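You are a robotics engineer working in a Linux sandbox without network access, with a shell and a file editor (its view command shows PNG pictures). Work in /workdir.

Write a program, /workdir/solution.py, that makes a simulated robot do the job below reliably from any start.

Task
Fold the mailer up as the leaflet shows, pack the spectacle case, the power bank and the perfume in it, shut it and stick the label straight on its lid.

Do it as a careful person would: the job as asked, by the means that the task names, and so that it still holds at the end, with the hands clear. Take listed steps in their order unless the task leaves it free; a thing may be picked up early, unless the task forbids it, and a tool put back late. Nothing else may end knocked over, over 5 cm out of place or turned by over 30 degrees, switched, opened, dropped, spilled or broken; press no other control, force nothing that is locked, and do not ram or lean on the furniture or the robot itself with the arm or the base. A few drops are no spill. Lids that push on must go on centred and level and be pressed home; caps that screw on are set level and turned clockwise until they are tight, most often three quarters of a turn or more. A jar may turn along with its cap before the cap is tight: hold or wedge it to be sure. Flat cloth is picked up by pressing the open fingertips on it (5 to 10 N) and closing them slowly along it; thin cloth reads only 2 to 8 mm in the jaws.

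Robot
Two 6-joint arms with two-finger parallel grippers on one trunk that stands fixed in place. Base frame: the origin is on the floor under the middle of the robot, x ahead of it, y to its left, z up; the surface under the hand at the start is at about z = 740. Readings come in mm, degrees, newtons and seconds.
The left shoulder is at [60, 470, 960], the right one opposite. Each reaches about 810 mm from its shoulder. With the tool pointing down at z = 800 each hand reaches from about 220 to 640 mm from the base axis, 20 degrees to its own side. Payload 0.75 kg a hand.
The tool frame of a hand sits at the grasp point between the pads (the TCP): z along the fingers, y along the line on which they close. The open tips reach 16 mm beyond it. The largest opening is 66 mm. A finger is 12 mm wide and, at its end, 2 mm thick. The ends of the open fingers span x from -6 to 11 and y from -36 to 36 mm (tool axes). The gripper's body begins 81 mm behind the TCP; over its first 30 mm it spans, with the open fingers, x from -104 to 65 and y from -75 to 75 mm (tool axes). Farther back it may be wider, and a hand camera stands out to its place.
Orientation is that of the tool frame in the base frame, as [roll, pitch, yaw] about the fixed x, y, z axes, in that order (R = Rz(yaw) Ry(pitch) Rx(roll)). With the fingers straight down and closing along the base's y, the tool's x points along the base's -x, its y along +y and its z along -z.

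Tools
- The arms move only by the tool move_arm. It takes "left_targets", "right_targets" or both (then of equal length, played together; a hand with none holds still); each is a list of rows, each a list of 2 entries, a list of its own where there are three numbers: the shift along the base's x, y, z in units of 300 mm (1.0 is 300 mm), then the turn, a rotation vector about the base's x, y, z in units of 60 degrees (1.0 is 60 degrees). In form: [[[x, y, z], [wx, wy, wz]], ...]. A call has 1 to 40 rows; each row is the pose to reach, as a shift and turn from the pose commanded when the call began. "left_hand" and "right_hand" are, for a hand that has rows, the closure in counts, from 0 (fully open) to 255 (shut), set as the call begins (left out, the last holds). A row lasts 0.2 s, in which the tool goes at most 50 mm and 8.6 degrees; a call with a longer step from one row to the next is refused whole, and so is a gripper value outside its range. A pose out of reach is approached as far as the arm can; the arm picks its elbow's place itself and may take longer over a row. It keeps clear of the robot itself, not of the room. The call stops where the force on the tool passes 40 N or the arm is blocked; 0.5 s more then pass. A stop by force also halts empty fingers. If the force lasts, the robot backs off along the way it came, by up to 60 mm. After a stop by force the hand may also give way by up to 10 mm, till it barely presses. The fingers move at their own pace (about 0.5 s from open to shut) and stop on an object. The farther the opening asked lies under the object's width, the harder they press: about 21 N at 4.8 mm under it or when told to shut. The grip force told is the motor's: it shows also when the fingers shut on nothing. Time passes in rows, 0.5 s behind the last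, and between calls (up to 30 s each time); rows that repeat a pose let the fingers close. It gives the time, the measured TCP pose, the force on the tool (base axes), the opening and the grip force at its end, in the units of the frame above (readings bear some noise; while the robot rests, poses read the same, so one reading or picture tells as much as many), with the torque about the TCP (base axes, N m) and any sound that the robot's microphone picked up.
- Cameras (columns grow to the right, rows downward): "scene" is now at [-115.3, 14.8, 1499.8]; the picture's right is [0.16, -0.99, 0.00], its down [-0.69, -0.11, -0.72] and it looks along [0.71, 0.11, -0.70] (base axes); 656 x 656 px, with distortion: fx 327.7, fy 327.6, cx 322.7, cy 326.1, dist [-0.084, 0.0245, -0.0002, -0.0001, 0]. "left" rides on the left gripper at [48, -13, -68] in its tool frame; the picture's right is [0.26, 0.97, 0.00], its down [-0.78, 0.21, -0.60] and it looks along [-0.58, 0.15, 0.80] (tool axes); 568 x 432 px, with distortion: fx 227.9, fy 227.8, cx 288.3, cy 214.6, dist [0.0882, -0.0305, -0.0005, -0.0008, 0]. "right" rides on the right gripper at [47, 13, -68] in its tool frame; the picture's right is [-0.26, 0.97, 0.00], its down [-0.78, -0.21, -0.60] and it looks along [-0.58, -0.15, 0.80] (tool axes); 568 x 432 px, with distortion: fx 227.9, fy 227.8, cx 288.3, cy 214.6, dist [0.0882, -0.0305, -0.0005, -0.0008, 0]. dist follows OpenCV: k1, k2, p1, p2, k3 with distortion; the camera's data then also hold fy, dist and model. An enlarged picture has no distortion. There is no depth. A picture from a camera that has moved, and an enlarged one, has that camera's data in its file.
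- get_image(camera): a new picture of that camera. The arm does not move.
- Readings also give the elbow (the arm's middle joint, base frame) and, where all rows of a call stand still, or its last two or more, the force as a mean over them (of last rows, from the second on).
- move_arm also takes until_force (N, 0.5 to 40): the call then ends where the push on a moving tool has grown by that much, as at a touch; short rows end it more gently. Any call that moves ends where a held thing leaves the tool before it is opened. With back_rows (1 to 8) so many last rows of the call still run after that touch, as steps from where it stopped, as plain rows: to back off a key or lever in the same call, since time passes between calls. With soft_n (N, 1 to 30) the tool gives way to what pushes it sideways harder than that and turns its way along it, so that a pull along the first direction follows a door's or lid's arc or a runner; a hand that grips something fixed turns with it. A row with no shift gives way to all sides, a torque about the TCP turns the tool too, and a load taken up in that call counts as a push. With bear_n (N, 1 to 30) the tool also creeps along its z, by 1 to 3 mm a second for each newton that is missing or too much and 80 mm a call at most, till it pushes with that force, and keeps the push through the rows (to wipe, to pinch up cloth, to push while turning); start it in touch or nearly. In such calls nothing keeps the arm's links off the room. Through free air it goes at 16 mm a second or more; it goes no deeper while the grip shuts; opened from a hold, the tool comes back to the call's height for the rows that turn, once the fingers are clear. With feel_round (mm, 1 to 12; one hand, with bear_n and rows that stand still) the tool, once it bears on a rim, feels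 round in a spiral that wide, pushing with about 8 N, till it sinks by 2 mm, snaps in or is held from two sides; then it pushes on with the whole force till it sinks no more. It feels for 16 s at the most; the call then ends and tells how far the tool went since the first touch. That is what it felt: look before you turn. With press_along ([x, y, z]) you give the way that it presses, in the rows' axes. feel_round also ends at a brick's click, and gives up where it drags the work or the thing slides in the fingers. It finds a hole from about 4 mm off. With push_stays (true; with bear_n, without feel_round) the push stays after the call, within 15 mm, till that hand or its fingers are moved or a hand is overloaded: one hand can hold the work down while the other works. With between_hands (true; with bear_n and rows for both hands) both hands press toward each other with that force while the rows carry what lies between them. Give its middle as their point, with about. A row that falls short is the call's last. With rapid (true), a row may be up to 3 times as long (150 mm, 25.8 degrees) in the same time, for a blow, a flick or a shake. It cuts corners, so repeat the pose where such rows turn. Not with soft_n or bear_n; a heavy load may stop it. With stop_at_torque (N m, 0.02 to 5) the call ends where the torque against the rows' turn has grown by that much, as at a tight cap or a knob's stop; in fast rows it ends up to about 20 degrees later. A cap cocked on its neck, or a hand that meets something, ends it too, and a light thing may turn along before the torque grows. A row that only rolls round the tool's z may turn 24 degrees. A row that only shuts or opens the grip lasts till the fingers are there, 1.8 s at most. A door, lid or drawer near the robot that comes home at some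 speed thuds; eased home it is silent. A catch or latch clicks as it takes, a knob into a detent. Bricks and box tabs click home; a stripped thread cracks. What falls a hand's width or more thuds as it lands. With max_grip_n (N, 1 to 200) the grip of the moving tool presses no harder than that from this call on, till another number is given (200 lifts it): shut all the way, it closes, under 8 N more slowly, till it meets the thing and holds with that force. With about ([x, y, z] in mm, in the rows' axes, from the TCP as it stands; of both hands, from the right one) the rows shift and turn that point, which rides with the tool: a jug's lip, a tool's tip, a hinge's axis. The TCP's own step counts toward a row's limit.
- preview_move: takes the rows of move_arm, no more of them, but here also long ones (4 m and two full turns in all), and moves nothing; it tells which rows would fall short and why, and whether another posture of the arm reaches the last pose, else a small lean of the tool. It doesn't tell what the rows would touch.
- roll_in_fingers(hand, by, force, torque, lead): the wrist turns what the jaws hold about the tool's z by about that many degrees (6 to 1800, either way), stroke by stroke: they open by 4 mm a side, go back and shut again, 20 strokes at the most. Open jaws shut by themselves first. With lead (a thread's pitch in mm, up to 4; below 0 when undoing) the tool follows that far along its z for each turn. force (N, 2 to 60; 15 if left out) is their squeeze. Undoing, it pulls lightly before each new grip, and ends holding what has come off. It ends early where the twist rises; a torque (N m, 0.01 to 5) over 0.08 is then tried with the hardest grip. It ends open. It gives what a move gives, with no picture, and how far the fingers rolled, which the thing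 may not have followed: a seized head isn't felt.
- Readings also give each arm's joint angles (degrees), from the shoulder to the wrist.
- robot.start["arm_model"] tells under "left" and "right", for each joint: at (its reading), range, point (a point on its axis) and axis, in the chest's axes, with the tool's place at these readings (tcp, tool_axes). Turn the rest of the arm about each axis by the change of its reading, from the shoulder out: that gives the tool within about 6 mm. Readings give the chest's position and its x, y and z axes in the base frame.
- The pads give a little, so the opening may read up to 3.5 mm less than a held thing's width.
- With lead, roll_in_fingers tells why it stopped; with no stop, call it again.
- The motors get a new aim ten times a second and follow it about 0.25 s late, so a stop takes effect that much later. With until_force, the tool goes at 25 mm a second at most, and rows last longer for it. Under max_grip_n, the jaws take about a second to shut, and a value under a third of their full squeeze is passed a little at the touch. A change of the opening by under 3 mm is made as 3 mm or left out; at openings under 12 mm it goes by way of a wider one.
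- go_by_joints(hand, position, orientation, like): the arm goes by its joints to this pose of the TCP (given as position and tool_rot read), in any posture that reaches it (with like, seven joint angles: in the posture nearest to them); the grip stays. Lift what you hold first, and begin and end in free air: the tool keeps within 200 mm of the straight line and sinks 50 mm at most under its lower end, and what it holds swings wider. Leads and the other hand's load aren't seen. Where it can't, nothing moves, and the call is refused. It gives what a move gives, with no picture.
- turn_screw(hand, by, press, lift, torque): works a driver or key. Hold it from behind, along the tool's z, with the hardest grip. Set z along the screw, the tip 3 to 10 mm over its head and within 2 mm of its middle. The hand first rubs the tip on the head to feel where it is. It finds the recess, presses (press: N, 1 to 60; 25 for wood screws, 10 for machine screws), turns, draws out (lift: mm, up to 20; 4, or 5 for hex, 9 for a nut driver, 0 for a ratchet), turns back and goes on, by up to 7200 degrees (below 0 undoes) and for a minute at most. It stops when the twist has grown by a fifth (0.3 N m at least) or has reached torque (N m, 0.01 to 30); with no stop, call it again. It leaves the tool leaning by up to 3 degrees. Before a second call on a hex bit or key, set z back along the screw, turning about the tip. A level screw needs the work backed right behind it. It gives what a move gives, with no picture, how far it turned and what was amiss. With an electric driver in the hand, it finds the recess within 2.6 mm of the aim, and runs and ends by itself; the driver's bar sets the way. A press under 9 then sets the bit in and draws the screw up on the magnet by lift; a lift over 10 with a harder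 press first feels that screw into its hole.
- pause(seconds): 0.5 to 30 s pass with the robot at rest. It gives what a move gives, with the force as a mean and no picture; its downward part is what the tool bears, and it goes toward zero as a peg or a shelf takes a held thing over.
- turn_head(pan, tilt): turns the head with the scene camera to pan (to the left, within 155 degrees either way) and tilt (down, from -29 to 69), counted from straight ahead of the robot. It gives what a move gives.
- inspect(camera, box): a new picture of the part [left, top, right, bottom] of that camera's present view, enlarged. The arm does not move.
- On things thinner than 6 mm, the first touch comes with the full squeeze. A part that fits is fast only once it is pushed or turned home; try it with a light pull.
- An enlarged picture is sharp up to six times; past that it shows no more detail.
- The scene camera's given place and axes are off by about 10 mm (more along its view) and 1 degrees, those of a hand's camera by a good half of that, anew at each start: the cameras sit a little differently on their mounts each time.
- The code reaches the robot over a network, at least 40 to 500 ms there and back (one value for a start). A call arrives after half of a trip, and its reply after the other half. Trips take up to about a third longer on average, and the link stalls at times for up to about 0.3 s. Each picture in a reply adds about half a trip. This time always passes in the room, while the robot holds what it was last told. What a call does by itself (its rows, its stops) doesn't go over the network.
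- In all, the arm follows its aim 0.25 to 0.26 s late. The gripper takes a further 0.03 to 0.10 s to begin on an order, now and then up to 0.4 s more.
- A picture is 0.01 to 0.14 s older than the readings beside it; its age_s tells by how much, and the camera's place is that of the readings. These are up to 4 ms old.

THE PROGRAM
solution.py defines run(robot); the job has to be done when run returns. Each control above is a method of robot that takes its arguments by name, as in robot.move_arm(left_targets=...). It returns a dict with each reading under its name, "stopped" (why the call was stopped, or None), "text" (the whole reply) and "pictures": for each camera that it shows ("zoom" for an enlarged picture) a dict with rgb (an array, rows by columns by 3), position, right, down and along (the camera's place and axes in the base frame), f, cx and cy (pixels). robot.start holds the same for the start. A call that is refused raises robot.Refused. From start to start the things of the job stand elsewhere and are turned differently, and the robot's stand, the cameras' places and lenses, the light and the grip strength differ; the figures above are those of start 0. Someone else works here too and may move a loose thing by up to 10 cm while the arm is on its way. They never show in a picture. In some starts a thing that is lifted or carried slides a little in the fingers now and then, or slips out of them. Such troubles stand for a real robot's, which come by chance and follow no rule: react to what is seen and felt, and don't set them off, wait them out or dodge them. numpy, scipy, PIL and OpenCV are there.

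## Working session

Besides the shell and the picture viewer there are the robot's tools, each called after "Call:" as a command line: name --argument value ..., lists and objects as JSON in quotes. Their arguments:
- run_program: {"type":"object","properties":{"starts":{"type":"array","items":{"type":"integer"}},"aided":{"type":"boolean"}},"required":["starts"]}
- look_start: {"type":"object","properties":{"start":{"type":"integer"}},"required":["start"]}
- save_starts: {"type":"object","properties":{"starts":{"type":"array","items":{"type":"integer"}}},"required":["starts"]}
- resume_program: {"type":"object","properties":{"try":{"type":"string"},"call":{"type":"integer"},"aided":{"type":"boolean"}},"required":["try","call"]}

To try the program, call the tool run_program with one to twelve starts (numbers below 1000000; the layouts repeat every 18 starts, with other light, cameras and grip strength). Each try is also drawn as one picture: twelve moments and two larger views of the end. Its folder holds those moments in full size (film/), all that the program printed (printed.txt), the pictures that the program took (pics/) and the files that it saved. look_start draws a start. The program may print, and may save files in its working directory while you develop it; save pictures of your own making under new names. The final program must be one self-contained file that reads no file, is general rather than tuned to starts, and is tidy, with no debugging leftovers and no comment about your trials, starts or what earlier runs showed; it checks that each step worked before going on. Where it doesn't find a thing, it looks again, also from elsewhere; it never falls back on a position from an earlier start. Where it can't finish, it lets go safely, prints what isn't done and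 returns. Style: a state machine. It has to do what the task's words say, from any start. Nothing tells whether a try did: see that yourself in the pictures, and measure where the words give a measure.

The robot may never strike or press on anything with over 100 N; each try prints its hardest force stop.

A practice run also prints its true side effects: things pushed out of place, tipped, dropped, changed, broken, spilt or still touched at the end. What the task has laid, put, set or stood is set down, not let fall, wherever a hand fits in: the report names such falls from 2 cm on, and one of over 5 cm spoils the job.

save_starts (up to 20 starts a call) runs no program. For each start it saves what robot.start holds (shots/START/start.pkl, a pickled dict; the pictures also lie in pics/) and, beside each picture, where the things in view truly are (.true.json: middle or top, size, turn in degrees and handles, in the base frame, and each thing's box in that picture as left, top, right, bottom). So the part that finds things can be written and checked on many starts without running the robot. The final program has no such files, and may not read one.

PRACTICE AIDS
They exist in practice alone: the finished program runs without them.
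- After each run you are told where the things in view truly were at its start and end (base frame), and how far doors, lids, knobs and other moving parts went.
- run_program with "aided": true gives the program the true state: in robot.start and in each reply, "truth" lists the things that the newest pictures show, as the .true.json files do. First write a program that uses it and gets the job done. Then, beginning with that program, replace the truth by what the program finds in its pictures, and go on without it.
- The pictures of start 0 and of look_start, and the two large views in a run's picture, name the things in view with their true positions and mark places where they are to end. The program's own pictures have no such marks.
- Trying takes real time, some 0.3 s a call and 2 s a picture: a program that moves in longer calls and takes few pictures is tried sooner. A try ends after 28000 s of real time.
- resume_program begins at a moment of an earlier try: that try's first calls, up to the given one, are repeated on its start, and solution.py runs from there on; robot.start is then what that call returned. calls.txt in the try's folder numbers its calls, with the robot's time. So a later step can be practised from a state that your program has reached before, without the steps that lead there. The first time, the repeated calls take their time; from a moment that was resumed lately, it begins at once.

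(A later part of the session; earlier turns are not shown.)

```bash
cd /workdir/dev; cat hand.py job0.py fold.py
```

```text
# ---------------------------------------------------------------- a hand at the mailer

FINGER = vec(0, 34, 16)     # the tip of the open gripper's working finger


class Hand:
    """A hand at work on the mailer. It is told everything in the mailer's axes, as if it were the left hand."""

    def __init__(self, job, name):
        self.job, self.name, self.rig, self.arm = job, name, job.rig, job.rig.arms[name]
        self.mirror = MIRROR[name]

    def pose(self, point, R, offset=TIP):
        m, box = self.mirror, self.job.box
        return pose_at(box.at(m * point), box.R @ (m[:, None] * R * m), m * offset)

    def where(self, offset=TIP):
        return self.mirror * self.job.box.local(self.arm.point(self.mirror * offset))

    def go(self, *stops, offset=TIP, push=(0, 0, 0), braced=0.0, grip=None, **options):
        """Leads a point of the tool through stops, each a place and the tool's axes. With braced, the other hand
        pushes back with that share of the level push."""
        paths = {self.name: [self.pose(*stop, offset) for stop in stops]}
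        pushes = {self.name: self.job.box.way(self.mirror * np.atleast_2d(push))}
        if braced:
            other = self.rig.arms[OTHER[self.name]]
            paths[other.hand] = [other.aim]
            pushes[other.hand] = pushes[self.name] * vec(-braced, -braced, 0) + UP * other.push[2]
        self.rig.move(paths, pivot=self.mirror * offset, push=pushes, grip=None if grip is None else {self.name: grip},
                      **options)

    def travel(self, *stops, offset=TIP, **options):
        """Goes by the joints to the first stop and straight on through the others."""
        poses = [self.pose(*stop, offset) for stop in stops]
        self.rig.go(self.name, *self.rig.by_joints(self.name, poses[0]), *poses[1:], **options)

    def settle(self, offset=TIP):
        self.rig.settle(self.name, self.mirror * offset)

    def rise(self, height, **options):
        self.arm.trim = np.zeros(3)
        self.rig.shift(self.name, UP * max(0.0, TABLE + height - self.arm.aim[0][2]), **options)

    def hold(self, x, y, R, z=CARD + 1, force=12.0, grip=SHUT):
        """Presses the fingertips on the card."""
        self.travel(((x, y, z + 80), R), ((x, y, z + 7), R), grip=grip)
        self.go(((x, y, z), R), step=4)
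        self.go(((x, y, z), R), push=(0, 0, -force))

    def let_go(self, height=90.0):
        self.rig.shift(self.name, UP * 6, step=6)
        self.rise(height)


# ---------------------------------------------------------------- the job

# Where each hand looks at the blank from: fingertip x, y, z by the blank's axes; heading, lean and roll of the left hand.
STATIONS = ((70, 90, 170, -60, 10, -90), (40, 120, 130, -90, 40, -90), (-40, 40, 110, -40, 45, -50),
            (130, 60, 120, -130, 40, -130), (20, 20, 100, -90, 25, -150), (-30, 180, 110, -60, 20, -40),
            (150, 10, 110, -70, 35, -80), (0, 200, 100, -100, 45, -110), (-60, 0, 120, -20, 30, -110),
            (60, 100, 80, -80, 5, -30))


class Setup:
    """Finds the blank and learns from it where the hands and the cameras truly are."""

    def __init__(self, robot):
        self.robot, self.rig = robot, Rig(robot)
        self.arms = self.rig.arms
        self.box = None

    def park(self, *hands):
        self.rig.move({hand: self.rig.by_joints(hand, (vec(270, 440 * SIDE[hand], 1040), DOWN)) for hand in hands},
                      )

    def survey(self):
        for hand in HANDS:
            self.rig.jump(hand, self.arms[hand].pose())
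        self.park(*HANDS)
        for pan, tilt in ((5, 56), (25, 50), (-20, 50)):
            self.rig.take(self.robot.turn_head(pan=pan, tilt=tilt))
            self.box, score = find_blank(self.rig.look("scene"))
            if score > 0.5:
                return
        raise Trouble("the flat mailer is not in sight")

    def calibrate(self):
        rig, rough, sightings = self.rig, self.box, []
        for hand in HANDS:
            s, arm, own = SIDE[hand], self.arms[hand], []
            for x, y, z, heading, lean, roll in STATIONS:
                pose = pose_at(self.box.at(x, s * y, z), leaning(s * heading, lean, s * roll))
                if arm.room(*pose) < 8:
                    continue
                rig.go(hand, *rig.by_joints(hand, pose))
                arm.learn_sag()
                view = rig.look(hand)
                if own:
                    sighting = Sighting(view, self.box, (30, 20, 12, 6, 3, 2) if len(own) < 3 else (12, 6, 3, 2))
                else:
                    sighting = Sighting(view, find_blank(view)[0] or self.box, (45, 30, 20, 12, 6, 3, 2))
                if sighting.count < 40:
                    continue
                own.append(sighting)
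                self.box, misses = adjust_arms(self.arms, sightings + own, self.box, rough)
                arm.aim = arm.pose(arm.aim_q)
            if len(own) < 5:
                raise Trouble(f"the {hand} hand's camera does not see the mailer well")
            sightings += own
            self.park(hand)
        say('cal', misses, self.box.origin, self.box.angle, true_mailer())
        for arm in self.arms.values():
            arm.aim = arm.pose(arm.aim_q)
        view = rig.look("scene", self.box.at(90, 0, 0), 290)
        seen = find_blank(view)[0] or self.box
        pose = self.box.camera_seeing(seen, view.pose)
        view.pose = pose
        by = fit_outline(view, lambda v: view.project(self.box.at(FLAT_EDGES), moved(pose, v)), vec(30, 30, 30, 2, 2, 2),
                         (20, 10, 5, 2))[0]
        pose = moved(pose, by)
        rig.scene_error = np.r_[pose[0] - view.told[0], rotvec(pose[1] @ view.told[1].T)]
        rig.scene.pose = moved(rig.scene.told, rig.scene_error)


# ---------------------------------------------------------------- folding

def curve(table):
    """The function that joins the points of a table by straight lines."""
    return lambda x: np.interp(x, list(table), list(table.values()))


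def arc(start, end, step=8.0):
    return np.linspace(start, end, int(abs(end - start) / step) + 2)


set_after = curve({8: 0, 20: 6, 56: 24, 104: 54, 166: 90})      # the angle that a crease keeps after a fold


class Crease:
    """A point on a crease, with the way out along the unfolded panel, that panel's inner normal and the crease's length."""

    def __init__(self, origin, out, length, up=UP):
        self.origin, self.out, self.length, self.up = vec(*origin), vec(*out), length, vec(*up)

    def turn(self, angle):
        return rot(np.cross(self.out, self.up) * angle)

    def point(self, angle, radius, behind=0.0):
        """A point of the folded panel, or this far behind its middle plane."""
        return self.origin + self.turn(angle) @ (self.out * radius - self.up * behind)

    def carry(self, angle, point):
        return self.origin + (point - self.origin) @ self.turn(angle).T

    def polar(self, point):
        """The angle and the radius at which a point lies."""
        out, up = (point - self.origin) @ self.out, (point - self.origin) @ self.up
        return vec(np.degrees(np.arctan2(up, out)), np.hypot(out, up))

    def force(self, angle, radius, inward=0.0):
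        """The force that folds the panel on, together with one toward the crease."""
        return self.turn(angle) @ (self.up * self.length * (0.5 + angle / 140) / radius - self.out * inward)

    def fork(self, lean, side=1):
        """Tool axes for an open gripper whose working finger is the outer one; its tip leans toward the crease."""
        return self.turn(-lean) @ axes(-self.up, self.out * side)


def back(y):
    return Crease((59, y, CARD / 2), (1, 0, 0), 190)


def front(y):
    return Crease((-59, y, CARD / 2), (-1, 0, 0), 190)


def flank(x):
    return Crease((x, 98, CARD / 2), (0, 1, 0), 120)


INNER = FINGER * [1, -1, 1]     # the tip of the other finger
PAD = vec(0, 0, 6)


class Folder(Setup):
    """Folds the blank up."""

    def __init__(self, robot):
        super().__init__(robot)
        self.left, self.right = self.hands = [Hand(self, name) for name in HANDS]

    def drag(self, goal):
        """Slides the mailer to a place with a hand on each side flap."""
        rig, start = self.rig, self.box
        R, spot = leaning(-60, 12), vec(40, 140, CARD + 2)

        def both(point, force=0.0, **options):
            rig.move({hand.name: [hand.pose(point, R)] for hand in self.hands},
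                     push=dict.fromkeys(HANDS, -force * UP), **options)

        rig.move({hand.name: rig.by_joints(hand.name, hand.pose(spot + vec(0, 30, 90), R)) for hand in self.hands},
                 grip=dict.fromkeys(HANDS, SHUT))
        both(spot + UP * 6)
        both(spot, 6, step=4)
        by = vec(*(goal.origin - start.origin)[:2], goal.angle - start.angle)
        paths = {name: [] for name in HANDS}
        for share in np.linspace(0.25, 1, 4):
            self.box = start.changed(by * [share, min(1, 2 * share), share])
            for hand in self.hands:
                paths[hand.name].append(hand.pose(spot, R))
        rig.move(paths, step=10, push={name: -7 * UP + 5 * unit(paths[name][-1][0] - self.arms[name].aim[0])
                                       for name in HANDS})
        both(spot, 4)
        both(spot + UP * 6, step=6)
        both(spot + vec(0, 50, 100))

    def clear(self, *hands):
        """Takes hands out of the scene camera's way."""
        self.rig.move({hand.name: self.rig.by_joints(hand.name, pose_at(vec(self.box.origin[0] - 20, SIDE[hand.name] * 300, 900),
                                                                        Rz(SIDE[hand.name] * -90) @ Ry(-20) @ DOWN @ Rz(SIDE[hand.name] * -90)))
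                       for hand in hands or self.hands})

    def pry(self, hand, crease, radius, pinch, height, slant=0.0, side=1):
        """Raises a flat panel by pressing a fingertip against its edge, whose normal is turned by slant. Gives the
        height to which the edge came along."""
        normal, finger = Rz(slant) @ crease.out, FINGER * [1, side, 1]

        def stop(t, out=1.0, up=0.0):
            point = crease.point(t, radius) + crease.turn(t) @ normal * out
            return point + UP * (level - CARD / 2 + up), Rz(slant) @ crease.fork(15 - 0.2 * t, side)

        def outside():
            point = hand.where(finger) + UP * (CARD / 2 - level)
            t = crease.polar(point)[0]
            return (point - crease.point(t, radius)) @ crease.turn(t) @ normal

        level, log = 0.5, []
        hand.travel(stop(0, 7, 70), stop(0, 7, 8), offset=finger, grip=OPEN)
        hand.settle(finger)
        hand.go(stop(0, 7), offset=finger, push=-4 * UP, step=4)
        level, edge = hand.where(finger)[2], outside()
        log.append((level, edge))
        for force in (4, 7, 10, 13):
            hand.go(stop(0, 0), offset=finger, push=-force * normal - (3 + force / 6) * UP, step=3, braced=0.75)
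            edge, before = outside(), edge
            log.append((hand.where(finger)[2], edge))
            if force > 4 and edge < 3.5 and before - edge < 0.8:
                break
        level, reached = min(level, hand.where(finger)[2]), 0.0
        for lift in (0, 2, 5, 10, *range(15, height + 30, 6)):
            t = np.degrees(np.arcsin(min(lift, reached + 10) / radius))
            lifting = (crease.force(t, radius) + UP * (1.5 + 0.5 * max(0, lift - reached - 10))) * min(1, lift / 6)
            hand.go(stop(t, edge), offset=finger, step=9, braced=0.85, push=lifting - crease.turn(t) @ normal * pinch)
            log.append((hand.where(finger)[2], outside()))
            if outside() < edge - 10:
                break
            reached = hand.where(finger)[2] - level
            if reached > height:
                break
        say('   pry', ' '.join(f'{z:.1f}/{o:.1f}' for z, o in log))
        self.mark('pried', hand, finger)
        hand.go(stop(t, 3), stop(t * 0.6, 14), offset=finger, step=12, braced=0.7)
        return reached

    def sweep(self, hand, crease, end, radius, tool, side=1, inward=4.0, run_up=12.0):
        """Slips a fingertip under a panel that has been pried up, and folds the panel on. The fingertip's radius and
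        the tool's axes go by the angle."""
        finger, level = FINGER * [1, side, 1], 0.0

        def stop(t, out=0.0, up=0.0):
            point = crease.point(t, radius(t) + out, min(3, t / 5))
            return (*point[:2], max(point[2], level) + up), tool(t)

        hand.travel(stop(0, run_up, 20), stop(0, run_up, 6), offset=finger, grip=OPEN)
        hand.go(stop(0, run_up, -1), offset=finger, push=-4 * UP, step=4)
        level = hand.where(finger)[2] + 2.4
        hand.go(stop(0, run_up), offset=finger)
        hand.settle(finger)
        say('   level', level - 2.4, hand.where(finger))
        level += 0.8
        hand.go(stop(0), offset=finger, step=8, push=UP)
        self.mark('under', hand, finger)
        hand.go(*map(stop, arc(0, end)), offset=finger, step=radius(end) / 7, rest=1, braced=0.7,
                push=[crease.force(t, radius(t), np.interp(t, (25, 50), (inward, 0))) for t in arc(0, end)])
        self.mark('swept', hand, finger)
        return stop

    # The back wall

    def lift_lid(self):
        self.right.hold(100, 55, leaning(-70, 40, 165), force=20)
        self.pry(self.left, Crease((122, 110, CARD / 2), (1, 0, 0), 173), 100.6, 10, 60, 20, side=-1)
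        self.right.let_go(40)
        self.mark('lid', self.left, INNER)

    def raise_back_wall(self):
        hand, crease = self.left, back(102)
        turn, pitch, lean = curve({15: 20, 50: 0}), curve({35: 40, 110: 10}), curve({5: 8, 45: 37})
        self.right.hold(-30, -5, leaning(-82, 40, 165), force=16)
        stop = self.sweep(hand, crease, 120, curve({0: 146, 32: 133, 75: 103}),
                          lambda t: Rz(turn(t)) @ Ry(pitch(t)) @ leaning(-90, lean(t), 180), -1, 0, 24)
        hand.go(*map(stop, arc(120, 40, 14)[1:]), offset=INNER, step=30, braced=0.7)
        self.rig.shift(hand.name, self.box.way(15, 70, 5))
        self.right.let_go()
        self.mark('back', hand, bw=45)

    # The front wall

    def wall_grip(self):
        """The stop at which a hand pinches the upright front wall."""
        return front(43).point(90, 22), leaning(-90, 24, 180)

    def raise_front_wall(self):
        hand, crease = self.left, front(22)
        R = crease.turn(-20) @ leaning(-90, 15)
        self.right.hold(40, 50, leaning(-96, 31, -135), force=20)
        self.pry(hand, front(-25), 62.5, 12, 30, side=-1)
        stop = self.sweep(hand, crease, 140, curve({0: 57, 30: 52, 64: 48, 140: 48, 170: 52}), lambda t: R, -1)
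        for t, force in ((152, 12), (160, 17), (163, 20), (165, 23), (166, 26)):
            hand.go(stop(t), offset=INNER, step=5, push=-force * UP, rest=1)
            self.mark('pressed', hand, INNER)
            if np.linalg.norm(hand.arm.force) > 31:
                break
        hand.go(*map(stop, arc(160, 75, 16)), offset=INNER, step=14, braced=0.7)
        self.mark('released', hand, INNER, fw=90)
        hand.rise(130)
        self.right.let_go(130)

    def pinch(self, hand):
        self.rig.grip(hand.name, SHUT)
        hand.go(self.wall_grip(), push=-14 * UP)

    def take_front_wall(self, hand):
        point, R = self.wall_grip()
        hand.travel((point - R[:, 2] * 70, R), (point, R), grip=30)
        hand.settle()
        self.pinch(hand)

    def leave_front_wall(self, hand):
        point, R = self.wall_grip()
        hand.go((point, R))
        hand.go((point, R), grip=24, rest=1)
        hand.go((point + vec(0, 10, 60), R), (point + vec(0, 40, 130), R))

    # The ears

    def fold_front_ear(self, hand):
        """Leads the ear round with the inner finger and squeezes it against the wall."""
        crease, R = Crease((-59, 95, 30), (0, 1, 0), 57, up=(1, 0, 0)), leaning(-90, 24)
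        start = crease.point(-65, 42)
        hand.travel((start + UP * 70, R), (start, R), offset=FINGER, grip=OPEN)
        hand.go(*[(crease.point(t, 37), R) for t in arc(-60, 140, 16)], offset=FINGER, step=12)
        self.mark('led', hand, FINGER)
        hand.go(((-55, 64, 30), R), grip=15, rest=2, step=8)
        self.mark('squeezed', hand)
        hand.go(*[(crease.point(t, 37), R) for t in arc(140, 60, 20)], (crease.point(60, 37) + UP * 70, R), offset=FINGER,
                grip=OPEN, step=16)
        self.mark('ear', hand, **{hand.name[0] + 'fe': 90})

    def fold_back_ear(self, hand, rest):
        """Sweeps the ear up and over with the outer finger, following the wall as it gives."""
        wall, radius = curve({0: rest, 40: rest + 5, 90: rest, 170: rest - 8}), curve({0: 47, 40: 42, 90: 36, 170: 38})

        def crease(t):
            return Crease(back(95).point(wall(t), 26), (0, 1, 0), 57, up=back(0).turn(wall(t)) @ UP)

        def stop(t, by=(0, 0, 0)):
            return crease(t).point(t, radius(t), 4) + by, Ry(-14) @ flank(0).fork(curve({0: 22, 90: 10, 170: 18})(t))

        hand.travel(stop(0, (0, 20, 80)), stop(0, (0, 20, -2)), offset=FINGER, grip=OPEN)
        hand.go(stop(0, (0, 0, -2)), offset=FINGER, step=10)
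        self.mark('under', hand, FINGER)
        hand.go(*map(stop, arc(0, 162, 12)), offset=FINGER, step=9, rest=1, push=[crease(t).force(t, 40) for t in arc(0, 162, 12)])
        self.mark('over', hand, FINGER)
        hand.go(*map(stop, arc(162, 70, 20)), stop(70, (0, 10, 70)), offset=FINGER, step=16)
        self.mark('ear', hand, **{hand.name[0] + 'be': 90})

    # The side walls

    def carry(self, hand, stop, goal, force=14.0):
        """Slides the mailer to a place by the hand that pinches it."""
        hand.go(stop, push=-2 * UP)
        self.box = goal
        hand.go(stop, step=18, turn=5, push=-2 * UP)
        hand.go(stop, push=-force * UP)

    def raise_side(self, hand, lift, set_down, pitch):
        """Gets the outer finger under the lifted side flap and curls the flap up and over."""
        def stop(y, z, lean=34):
            return (-10, y, z), Ry(-np.interp(y, (120, 200), (pitch, 0))) @ flank(0).fork(lean)

        lift()
        hand.travel(stop(243, 70, 28), stop(240, 4), offset=FINGER, grip=OPEN)
        hand.settle(FINGER)
        hand.go(stop(222, 4), stop(214, 11), offset=FINGER, step=7)
        self.mark('under', hand, FINGER)
        set_down()
        self.mark('down', hand, FINGER)
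        way = [(200, 36), (182, 64), (152, 90), (118, 102), (85, 99), (66, 86), (58, 66)]
        push = [(0, -1.5, 1), (0, -1.5, 1), (0, -1.5, 0), (0, -2, 0), (0, -2, -1), (0, -1.5, -2), (0, 0, -3)]
        hand.go(*[stop(*point) for point in way], offset=FINGER, step=11, push=push, braced=0.7)
        self.mark('curled', hand, FINGER)
        hand.go(*[stop(*point) for point in way[-2:1:-1]], stop(165, 150), offset=FINGER, step=22, braced=0.7)
        self.mark('side', hand, FINGER)

    def ear_grip(self, wall):
        return back(95).point(wall, 10, -36), Ry(-np.interp(wall, (30, 86), (-18, 27))) @ flank(0).fork(0, -1)

    def take_back_ear(self, hand, rest):
        point, R = self.ear_grip(rest)
        hand.travel((point - R[:, 2] * 90, R), (point, R), offset=PAD, grip=30)
        hand.settle(PAD)
        self.rig.grip(hand.name, SHUT)
        self.mark('pinched', hand, PAD)

    def draw_back_wall(self, hand, start, end):
        """Draws the back wall up by its ear; once it is upright, the fingertips press on the base."""
        forward, down = curve({0: 1, 15: 2, 50: 0}), curve({35: 3, 55: 8, 80: 9, 86: 18})
        hand.go(*map(self.ear_grip, arc(start, end)), offset=PAD, step=6,
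                push=[(-forward(t - start), 0, -down(t)) for t in arc(start, end)])
        self.mark('drawn', hand, PAD)

    def leave_back_ear(self, hand):
        point, R = self.ear_grip(86)
        hand.go((point + UP * 3, R), offset=PAD)
        hand.go((point + UP * 3, R), offset=PAD, grip=24, rest=1)
        hand.go((point - R[:, 2] * 70, R), (point - R[:, 2] * 90 + vec(0, 50, 30), R), offset=PAD)

    def roll_grip(self, lean=0, pitch=22):
        return (-8, 94.5, 25), Ry(-pitch) @ flank(0).fork(lean)

    def roll_side(self, hand, raise_wall):
        """Rolls the inner wall over with the far finger while the near one backs the outer wall, and squeezes."""
        def stop(y, z, lean):
            return (-10, y, z), Ry(-22) @ flank(0).fork(lean)

        hand.travel(stop(172, 150, 36), stop(170, 92, 36), offset=INNER, grip=OPEN)
        hand.go(stop(135, 97, 38), stop(112, 101, 40), offset=INNER, step=11, push=(0, -1.5, 0), braced=0.7)
        self.mark('r112', hand, INNER)
        raise_wall()
        for point, push in zip([stop(80, 97, 42), stop(62, 84, 42)], [(0, -2, -1), (0, -1.5, -2)]):
            hand.go(point, offset=INNER, step=11, push=push, braced=0.7)
            self.mark('r60', hand, INNER)
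        for near, far in (((100, 43), (54, 64)), ((100, 35), (58, 45)), ((100, 28), (69, 30)), ((100, 22), (82, 21))):
            across = vec(*near) - far
            hand.go(stop(*(vec(*near) + far) / 2, np.degrees(np.arctan2(-across[1], across[0]))),
                    grip=np.linalg.norm(across), step=10, push=-3 * UP, braced=0.7)
            self.mark('roll', hand)
        hand.go(self.roll_grip(), grip=SHUT, rest=3)
        self.mark('squeezed', hand)

    def leave_roll(self, hand):
        point, R = self.roll_grip()
        hand.go((point, R))
        hand.go((point, R), grip=30, rest=1)
        hand.go((point - R[:, 2] * 65, R), (point - R[:, 2] * 80 + vec(0, 50, 10), R))

    def latch(self, hand):
        """Rocks the pinched roll: leaning out lifts the tabs over the base, leaning in sinks them into their slots."""
        heard = self.rig.clicks
        for lean in (8, 0, -9, 11, 0, -12):
            hand.go(self.roll_grip(lean), rest=2, turn=3)
            self.mark(f'lean{lean}', hand)
            if self.rig.clicks >= heard + 2:
                break
        hand.go(self.roll_grip(), turn=3)
```

```bash
cd /workdir/dev; cat goods.py pack.py shut.py
```

```text
# ---------------------------------------------------------------- finding the goods

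PLATFORM = vec(182, 836)        # how far ahead and how high the platform under the arms reaches
CORNERS = np.array(list(product((-0.5, 0.5), (-0.5, 0.5), (0, 1))))


def filled(view, *outlines):
    """The mask of the pixels that convex bodies cover."""
    mask = np.zeros(view.light.shape, np.uint8)
    for points in outlines:
        cv2.fillConvexPoly(mask, cv2.convexHull(np.round(view.project(points)).astype(np.int32)), 1)
    return mask > 0


def open_view(view):
    """The mask of the pixels that neither the platform nor the camera's own fingers can hide."""
    rows, columns = np.indices(view.light.shape)[:, ::4, ::4]
    pixels = np.stack([columns, rows], -1)
    rays = view.on_level(pixels, view.pose[0][2] - 1) - view.pose[0]
    free = view.pose[0][0] + rays[:, 0] * max(0.0, view.pose[0][2] - PLATFORM[1]) > PLATFORM[0] + 12
    if view.hand:
        local = rays @ view.pose[1] @ view.mount[1].T
        x, y = (view.mount[0] + local * ((TIP[2] - view.mount[0][2]) / np.maximum(local[:, 2:], 1e-3)))[:, :2].T
        free &= (x > 12) | (np.abs(y) < view.gap / 2 - 4)
    return cv2.resize(free.reshape(rows.shape).astype(np.uint8), view.light.shape[::-1], interpolation=cv2.INTER_NEAREST) > 0


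def balanced(view):
    """The picture's colours as shares of the table's."""
    pale = view.smooth[::4, ::4].reshape(-1, 3)
    light = pale.min(1)
    low, high = np.percentile(light, (65, 90))
    return view.smooth / np.median(pale[(light >= low) & (light <= high)], 0)


def coloured(view, colour):
    """The mask of the pixels that are red, green or black."""
    r, g, b = np.moveaxis(balanced(view), -1, 0)
    tests = {"red": (r > 1.45 * g + 0.02) & (b > 0.72 * g), "green": (g > 1.35 * r + 0.02) & (g > 1.08 * b),
             "black": (np.maximum(r, g) < 0.42) & (r < 1.12 * b + 0.02) & (g < 1.3 * r + 0.02)}
    mask = cv2.morphologyEx(tests[colour].astype(np.uint8), cv2.MORPH_OPEN, np.ones((2, 2), np.uint8))
    return cv2.morphologyEx(mask, cv2.MORPH_CLOSE, np.ones((7, 7), np.uint8)) > 0


def find_block(view, colour, sizes, likely):
    """The block of this colour and of one of these sizes that stands where likely holds: how well it agrees (up to 1),
    its rough place and its size."""
    free = open_view(view)
    count, blobs, stats, _ = cv2.connectedComponentsWithStats((coloured(view, colour) & free).astype(np.uint8))
    best = 0.0, None, None
    for index in sorted(range(1, count), key=lambda k: -stats[k, cv2.CC_STAT_AREA])[:8]:
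        blob = np.zeros(blobs.shape, np.uint8)
        cv2.fillConvexPoly(blob, cv2.convexHull(cv2.findNonZero((blobs == index).astype(np.uint8))), 1)
        middle, blob = np.argwhere(blob).mean(0)[::-1], blob > 0
        for size in sizes:
            x, y, _ = view.on_level(middle, TABLE + size[2] / 2)[0]
            for angle in range(0, 180, 6) if likely(x, y) else ():
                place = Place(x, y, angle)
                shape = filled(view, place.at(CORNERS * size)) & free
                score = (shape & blob).sum() / (shape | blob).sum() * (1 if size is sizes[0] else 0.93)
                if score > best[0]:
                    best = score, place, size
    return best


def block_edges(view, place, size, rounded=1.5):
    """The edges of a block that bound it in a picture."""
    eye, half = place.local(view.pose[0]) - UP * size[2] / 2, size / 2
    edges = []
    for along, (a, b) in product(range(3), product((-1, 1), repeat=2)):
        way, first, second = np.eye(3)[along], a * np.eye(3)[along - 1], b * np.eye(3)[along - 2]
        if (eye @ first > half @ np.abs(first)) != (eye @ second > half @ np.abs(second)):
            edges += [((first + second) * (half - rounded) + way * t + UP * half[2], way, first + second)
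                      for t in np.arange(9 - half[along], half[along] - 8, 3)]
    return as_edges(*zip(*edges))


def fit_block(view, place, size, reaches):
    """The exact place of a dark or strongly coloured block on the pale table, and the share of its outline that agrees."""
    depth, free = -np.sqrt(np.minimum(balanced(view).min(-1), 1.0)).astype(np.float32), open_view(view)

    def seek(_, u, n, reach):
        found, height = steps_across(depth, u, n, reach, free)
        return found, height > 0.05

    edges = block_edges(view, place, size)
    seen = read(free.astype(np.float32), view.project(place.at(edges[0]))) > 0.5
    return fit_place(view, place, edges[:, seen], reaches, seek) if seen.sum() > 10 else (place, 0.0)


# ---------------------------------------------------------------- packing

# Each of the goods: its colour and size; the middle of its underside in the mailer and its axes there; and the ways to
# hold it (which way round the hand is, and its pitch along the thing), which all keep the hand off the lid.
Good = namedtuple("Good", "name colour size slot axes holds")
GOODS = (Good("power bank", "black", vec(85, 50, 20), vec(3, 28, CARD), np.eye(3), ((-1, 21), (-1, 15))),
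         Good("perfume", "green", vec(75, 34, 26), vec(2, -36, CARD), np.eye(3), ((-1, 21), (-1, 15))),
         Good("spectacle case", "red", vec(135, 48, 26), vec(-8, 4, CARD + 26), Ry(-8) @ Rx(-3) @ Rz(-90), ((1, 8), (-1, 8))))

HAND_CORNERS = np.array([(x, y * side, z) for side in (1, -1)
                         for xs, y, zs in (((-18, 18), 48, (-17,)), ((-31, 31), 61, (-50,)), ((-35, 35), 78, (-70, -105)),
                                           ((-104,), 25, (-85, -135)), ((65,), 25, (-60, -85)), ((-38, 38), 38, (-150, -215)))
                         for x in xs for z in zs], float)


def off_platform(pose):
    """By how much a hand at this pose clears the robot's platform."""
    return (pose[0] + HAND_CORNERS @ pose[1].T - [PLATFORM[0], 0, PLATFORM[1]])[:, ::2].max(1).min()


class Packer(Folder):
    """Puts the goods into the mailer with the left hand."""

    def seek_good(self, good):
        """The place of one of the goods on the table, and its size as it lies there."""
        length, width, height = good.size
        sizes = [good.size, vec(length, height, width)]
        view = self.rig.look("scene", vec(390, 410, TABLE), 300)
        score, place, size = find_block(view, good.colour, sizes, lambda x, y: 150 < x < 700 and 130 < y < 720)
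        say('   seek', good.name, round(score, 2), place and place.origin, place and place.angle)
        if score < 0.5:
            raise Trouble(f"the {good.name} is not in sight")
        return fit_block(view, place, size, (8, 5, 3))[0], size

    def plan_grasp(self, good, place, size):
        """The poses at which the hand takes a thing and sets it down."""
        arm, best = self.arms["left"], (0.0, None)
        for half_turn, (side, pitch), lean in product((0, 180), good.holds, (0, 9, -9, 18, -18, 27, -27)):
            held, depth = Ry(-pitch) @ axes(-UP, vec(0, side, 0)), UP * (size[2] - 14)
            take = pose_at(place.origin + depth, Rz(place.angle + half_turn) @ Rx(lean) @ held)
            put = pose_at(self.box.at(good.slot + good.axes @ depth), self.box.R @ good.axes @ held)
            room = min(arm.room(p + UP * up, R) for p, R in (take, put) for up in (0, 90))
            score = 100 + min(room, 20) + pitch - 2 * abs(lean) - np.linalg.norm(rotvec(take[1] @ arm.aim[1].T)) / 30
            if room > 4 and off_platform(take) > 3 and score > best[0]:
                best = score, (take, put)
        if best[1] is None:
            raise Trouble(f"no grasp reaches the {good.name}")
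        return best[1]

    def take_good(self, good):
        """Closes in on a thing by the hand's camera and lifts it. Gives the pose at which to set it down."""
        rig, arm = self.rig, self.arms["left"]
        place, size = self.seek_good(good)
        for distance, reaches in ((130, (24, 14, 8, 4, 3)), (40, (16, 8, 5, 4))):
            p, R = self.plan_grasp(good, place, size)[0]
            rig.go("left", *rig.by_joints("left", (p + UP * distance, R)), grip=OPEN)
            before = place
            place, share = fit_block(rig.look("left"), place, size, reaches)
            say('   fit', distance, round(share, 2), place.origin - before.origin, place.angle - before.angle)
            if share < 0.4:
                raise Trouble(f"the {good.name} is not where it was")
        (p, R), put = self.plan_grasp(good, place, size)
        rig.go("left", (p + UP * 24, R))
        rig.settle("left")
        for height in (10, 5, 0):
            rig.go("left", (p + UP * height, R), step=5)
            say('   down', rig.miss("left"), arm.force)
            if rig.miss("left")[2] < -2.5 and arm.force[2] > 12:
                raise Trouble(f"a finger came down on the {good.name}")
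        rig.grip("left", SHUT, rest=6, max_grip_n=9)
        self.mark('gripped', self.left)
        rig.go("left", (p + UP * 90, R), step=15, carrying=True)
        if abs(arm.gap - size[1]) > 5:
            raise Trouble(f"the {good.name} is not in the hand")
        return put

    def put_good(self, good, put):
        rig, (p, R) = self.rig, put
        rim = p + UP * (70 - good.slot[2]) + self.box.way(-0.5 * good.slot[2], 0, 0)
        beside = rim + self.box.way(-45, 150, 18)
        way = [(vec(*q[:2], max(q[2], beside[2])), S) for q, S in rig.by_joints("left", (beside, R))]
        rig.go("left", *way, (rim + self.box.way(-20, 15, 15), R), (rim + UP * 6, R), step=25, carrying=True)
        rig.settle("left")
        self.mark('over', self.left)
        rig.go("left", (p + UP * 8, R), step=12, carrying=True)
        rig.settle("left")
        rig.go("left", (p - UP * 2, R), step=4, push=-2 * UP)
        self.mark('set', self.left)
        rig.go("left", put, grip=self.arms["left"].gap + 9, rest=2, max_grip_n=200)
        rig.go("left", (rim, R), (rim + self.box.way(-25, 10, 20), R), (beside, R), step=25)


# ---------------------------------------------------------------- shutting

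RIM = 64.4      # the height of the lid's crease


def lid(y=0.0):
    return Crease((60, y, RIM), UP, 173, up=(-1, 0, 0))


def tuck(lid_angle, y=0.0):
    return Crease(lid(y).point(lid_angle, 116.5), lid().turn(lid_angle) @ UP, 164, up=lid().turn(lid_angle) @ lid().up)


def wing(lid_angle):
    return Crease(lid(86.5).point(lid_angle, 56), (0, 1, 0), 105, up=lid().turn(lid_angle) @ lid().up)


class Shutter(Packer):
    """Folds the lid's flaps and shuts it."""

    def fold_wing(self, hand, holder, rest):
        """Leads a wing round with the front finger and squeezes it against the lid."""
        give, heading = curve({0: rest, 15: rest + 7, 60: rest + 7, 120: rest}), curve({20: 18, 110: 0})

        def stop(t):
            return wing(give(t)).point(t, 38, 2), Rz(heading(t)) @ axes(vec(0, -1, -0.42), vec(1, 0, 0))

        upright = Ry(-21) @ axes(-UP, vec(0, -1, 0))
        holder.travel(((-50, 190, 135), upright), ((-35, 60, 135), upright), grip=SHUT)
        holder.hold(-12, 20, upright, z=CARD + 52, force=8)
        self.mark('held', holder)
        start, R = wing(rest).point(-42, 50), stop(0)[1]
        hand.travel((start + vec(10, 70, 30), R), (start, R), offset=INNER, grip=OPEN)
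        hand.settle(INNER)
        self.mark('behind', hand, INNER)
        for angles in (arc(-25, 20, 14), arc(30, 50, 14), arc(60, 90, 14), arc(100, 135, 14)):
            hand.go(*map(stop, angles), offset=INNER, step=12, push=[wing(rest).force(t, 36) * (t > -10) for t in angles])
            self.mark('led', hand, INNER)
        pinch, R = wing(rest).point(180, 33, 1.4), stop(180)[1]
        hand.go((pinch, R), grip=SHUT, rest=3, step=8)
        self.mark('squeezed', hand)
        hand.go((pinch, R), grip=OPEN, rest=1)
        hand.go((pinch + vec(0, 110, 15), R), step=20)
        holder.let_go(130)
        holder.go(((-50, 190, 135), upright))
        self.mark('wing', hand, **{hand.name[0] + 'lw': 90})

    def hold_roll(self, hand):
        hand.hold(-5, 95, leaning(-90, 35, 180), z=RIM + 2, force=9)

    def crease_tuck(self, hand, rest):
        """Pinches the tuck from the side and turns it forward."""
        def pinch(t, out=0.0):
            crease = tuck(rest + t / 40, 66)
            R = crease.turn(1.05 * t) @ axes(vec(0, -1, 0), crease.up)
            return crease.point(t, 27) - R[:, 2] * out, R

        hand.travel(pinch(0, 90), pinch(0), grip=50)
        hand.settle()
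        self.rig.grip(hand.name, SHUT)
        hand.go(*map(pinch, arc(0, 92)), step=14, rest=1)
        self.mark('rolled', hand)
        hand.go(*map(pinch, arc(92, 48, 15)), step=14)
        hand.go(pinch(48), grip=16, rest=1)
        hand.go(pinch(48, 70))

    def steer_tuck(self, hand, rest, bent):
        """With one finger on the tuck and one on the lid, swings the lid down and leads the tuck in behind the front wall."""
        def astride(lid_angle, angle):
            on_tuck = tuck(lid_angle, -24).point(angle, 37, CARD / 2)
            across = on_tuck - lid(-24).point(lid_angle, 90, CARD / 2)
            pitch, gap = max(-10, np.degrees(np.arctan2(-across[2], -across[0]))), np.linalg.norm(across)
            R = Ry(-pitch) @ Rx(-np.interp(lid_angle + angle, (50, 135), (30, 8))) @ axes(-UP, vec(1, 0, 0))
            return (on_tuck + R[:, 1] * gap / 2, R), gap

        def force(lid_angle, angle):
            crease, on_tuck = tuck(lid_angle), min(3.3 * (angle - bent), 215) / 37
            left = min(20 + 3.5 * (lid_angle - rest), 165) - on_tuck * (37 + 116.5 * np.cos(np.radians(angle)))
            return crease.turn(angle) @ crease.up * on_tuck + crease.up * max(0.0, left) / 90

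        (point, R), gap = astride(rest, bent)
        hand.travel((point + vec(0, 170, 50), R), (point + UP * 40, R), (point + UP * 10, R), grip=gap)
        hand.settle()
        self.mark('above', hand)
        for leg in ([(rest, bent), (20, bent + 7)], [(32, bent + 11), (42, bent + 15)], [(46, 68), (46, 80)], [(46, 92)],
                    [(46, 104)], [(46, 114)], [(53, 114), (59, 113)], [(64, 111)], [(69, 108)]):
            hand.go(*[astride(*at)[0] for at in leg], grip=astride(*leg[-1])[1], step=6, rest=1, braced=0.7,
                    push=[force(*at) for at in leg])
            self.mark(f'steer{leg[-1]}', hand)
        R, finger = Ry(-8) @ Rx(-12) @ axes(-UP, vec(1, 0, 0)), vec(0, hand.arm.opening / 2, 16)
        hand.go((lid(-24).point(69, 90, CARD / 2), R), offset=finger, push=-2 * UP, step=6, braced=0.7)
        self.mark('turned', hand)
        for angle, down in ((73, 2), (80, 3), (86, 4), (90, 6), (91, 14)):
            hand.go((lid(-24).point(angle, 96, CARD / 2), R), offset=FINGER, grip=OPEN, step=6, push=-down * UP, rest=1)
            self.mark('down', hand, FINGER)
        hand.let_go(130)
        self.mark('shut', hand)
```

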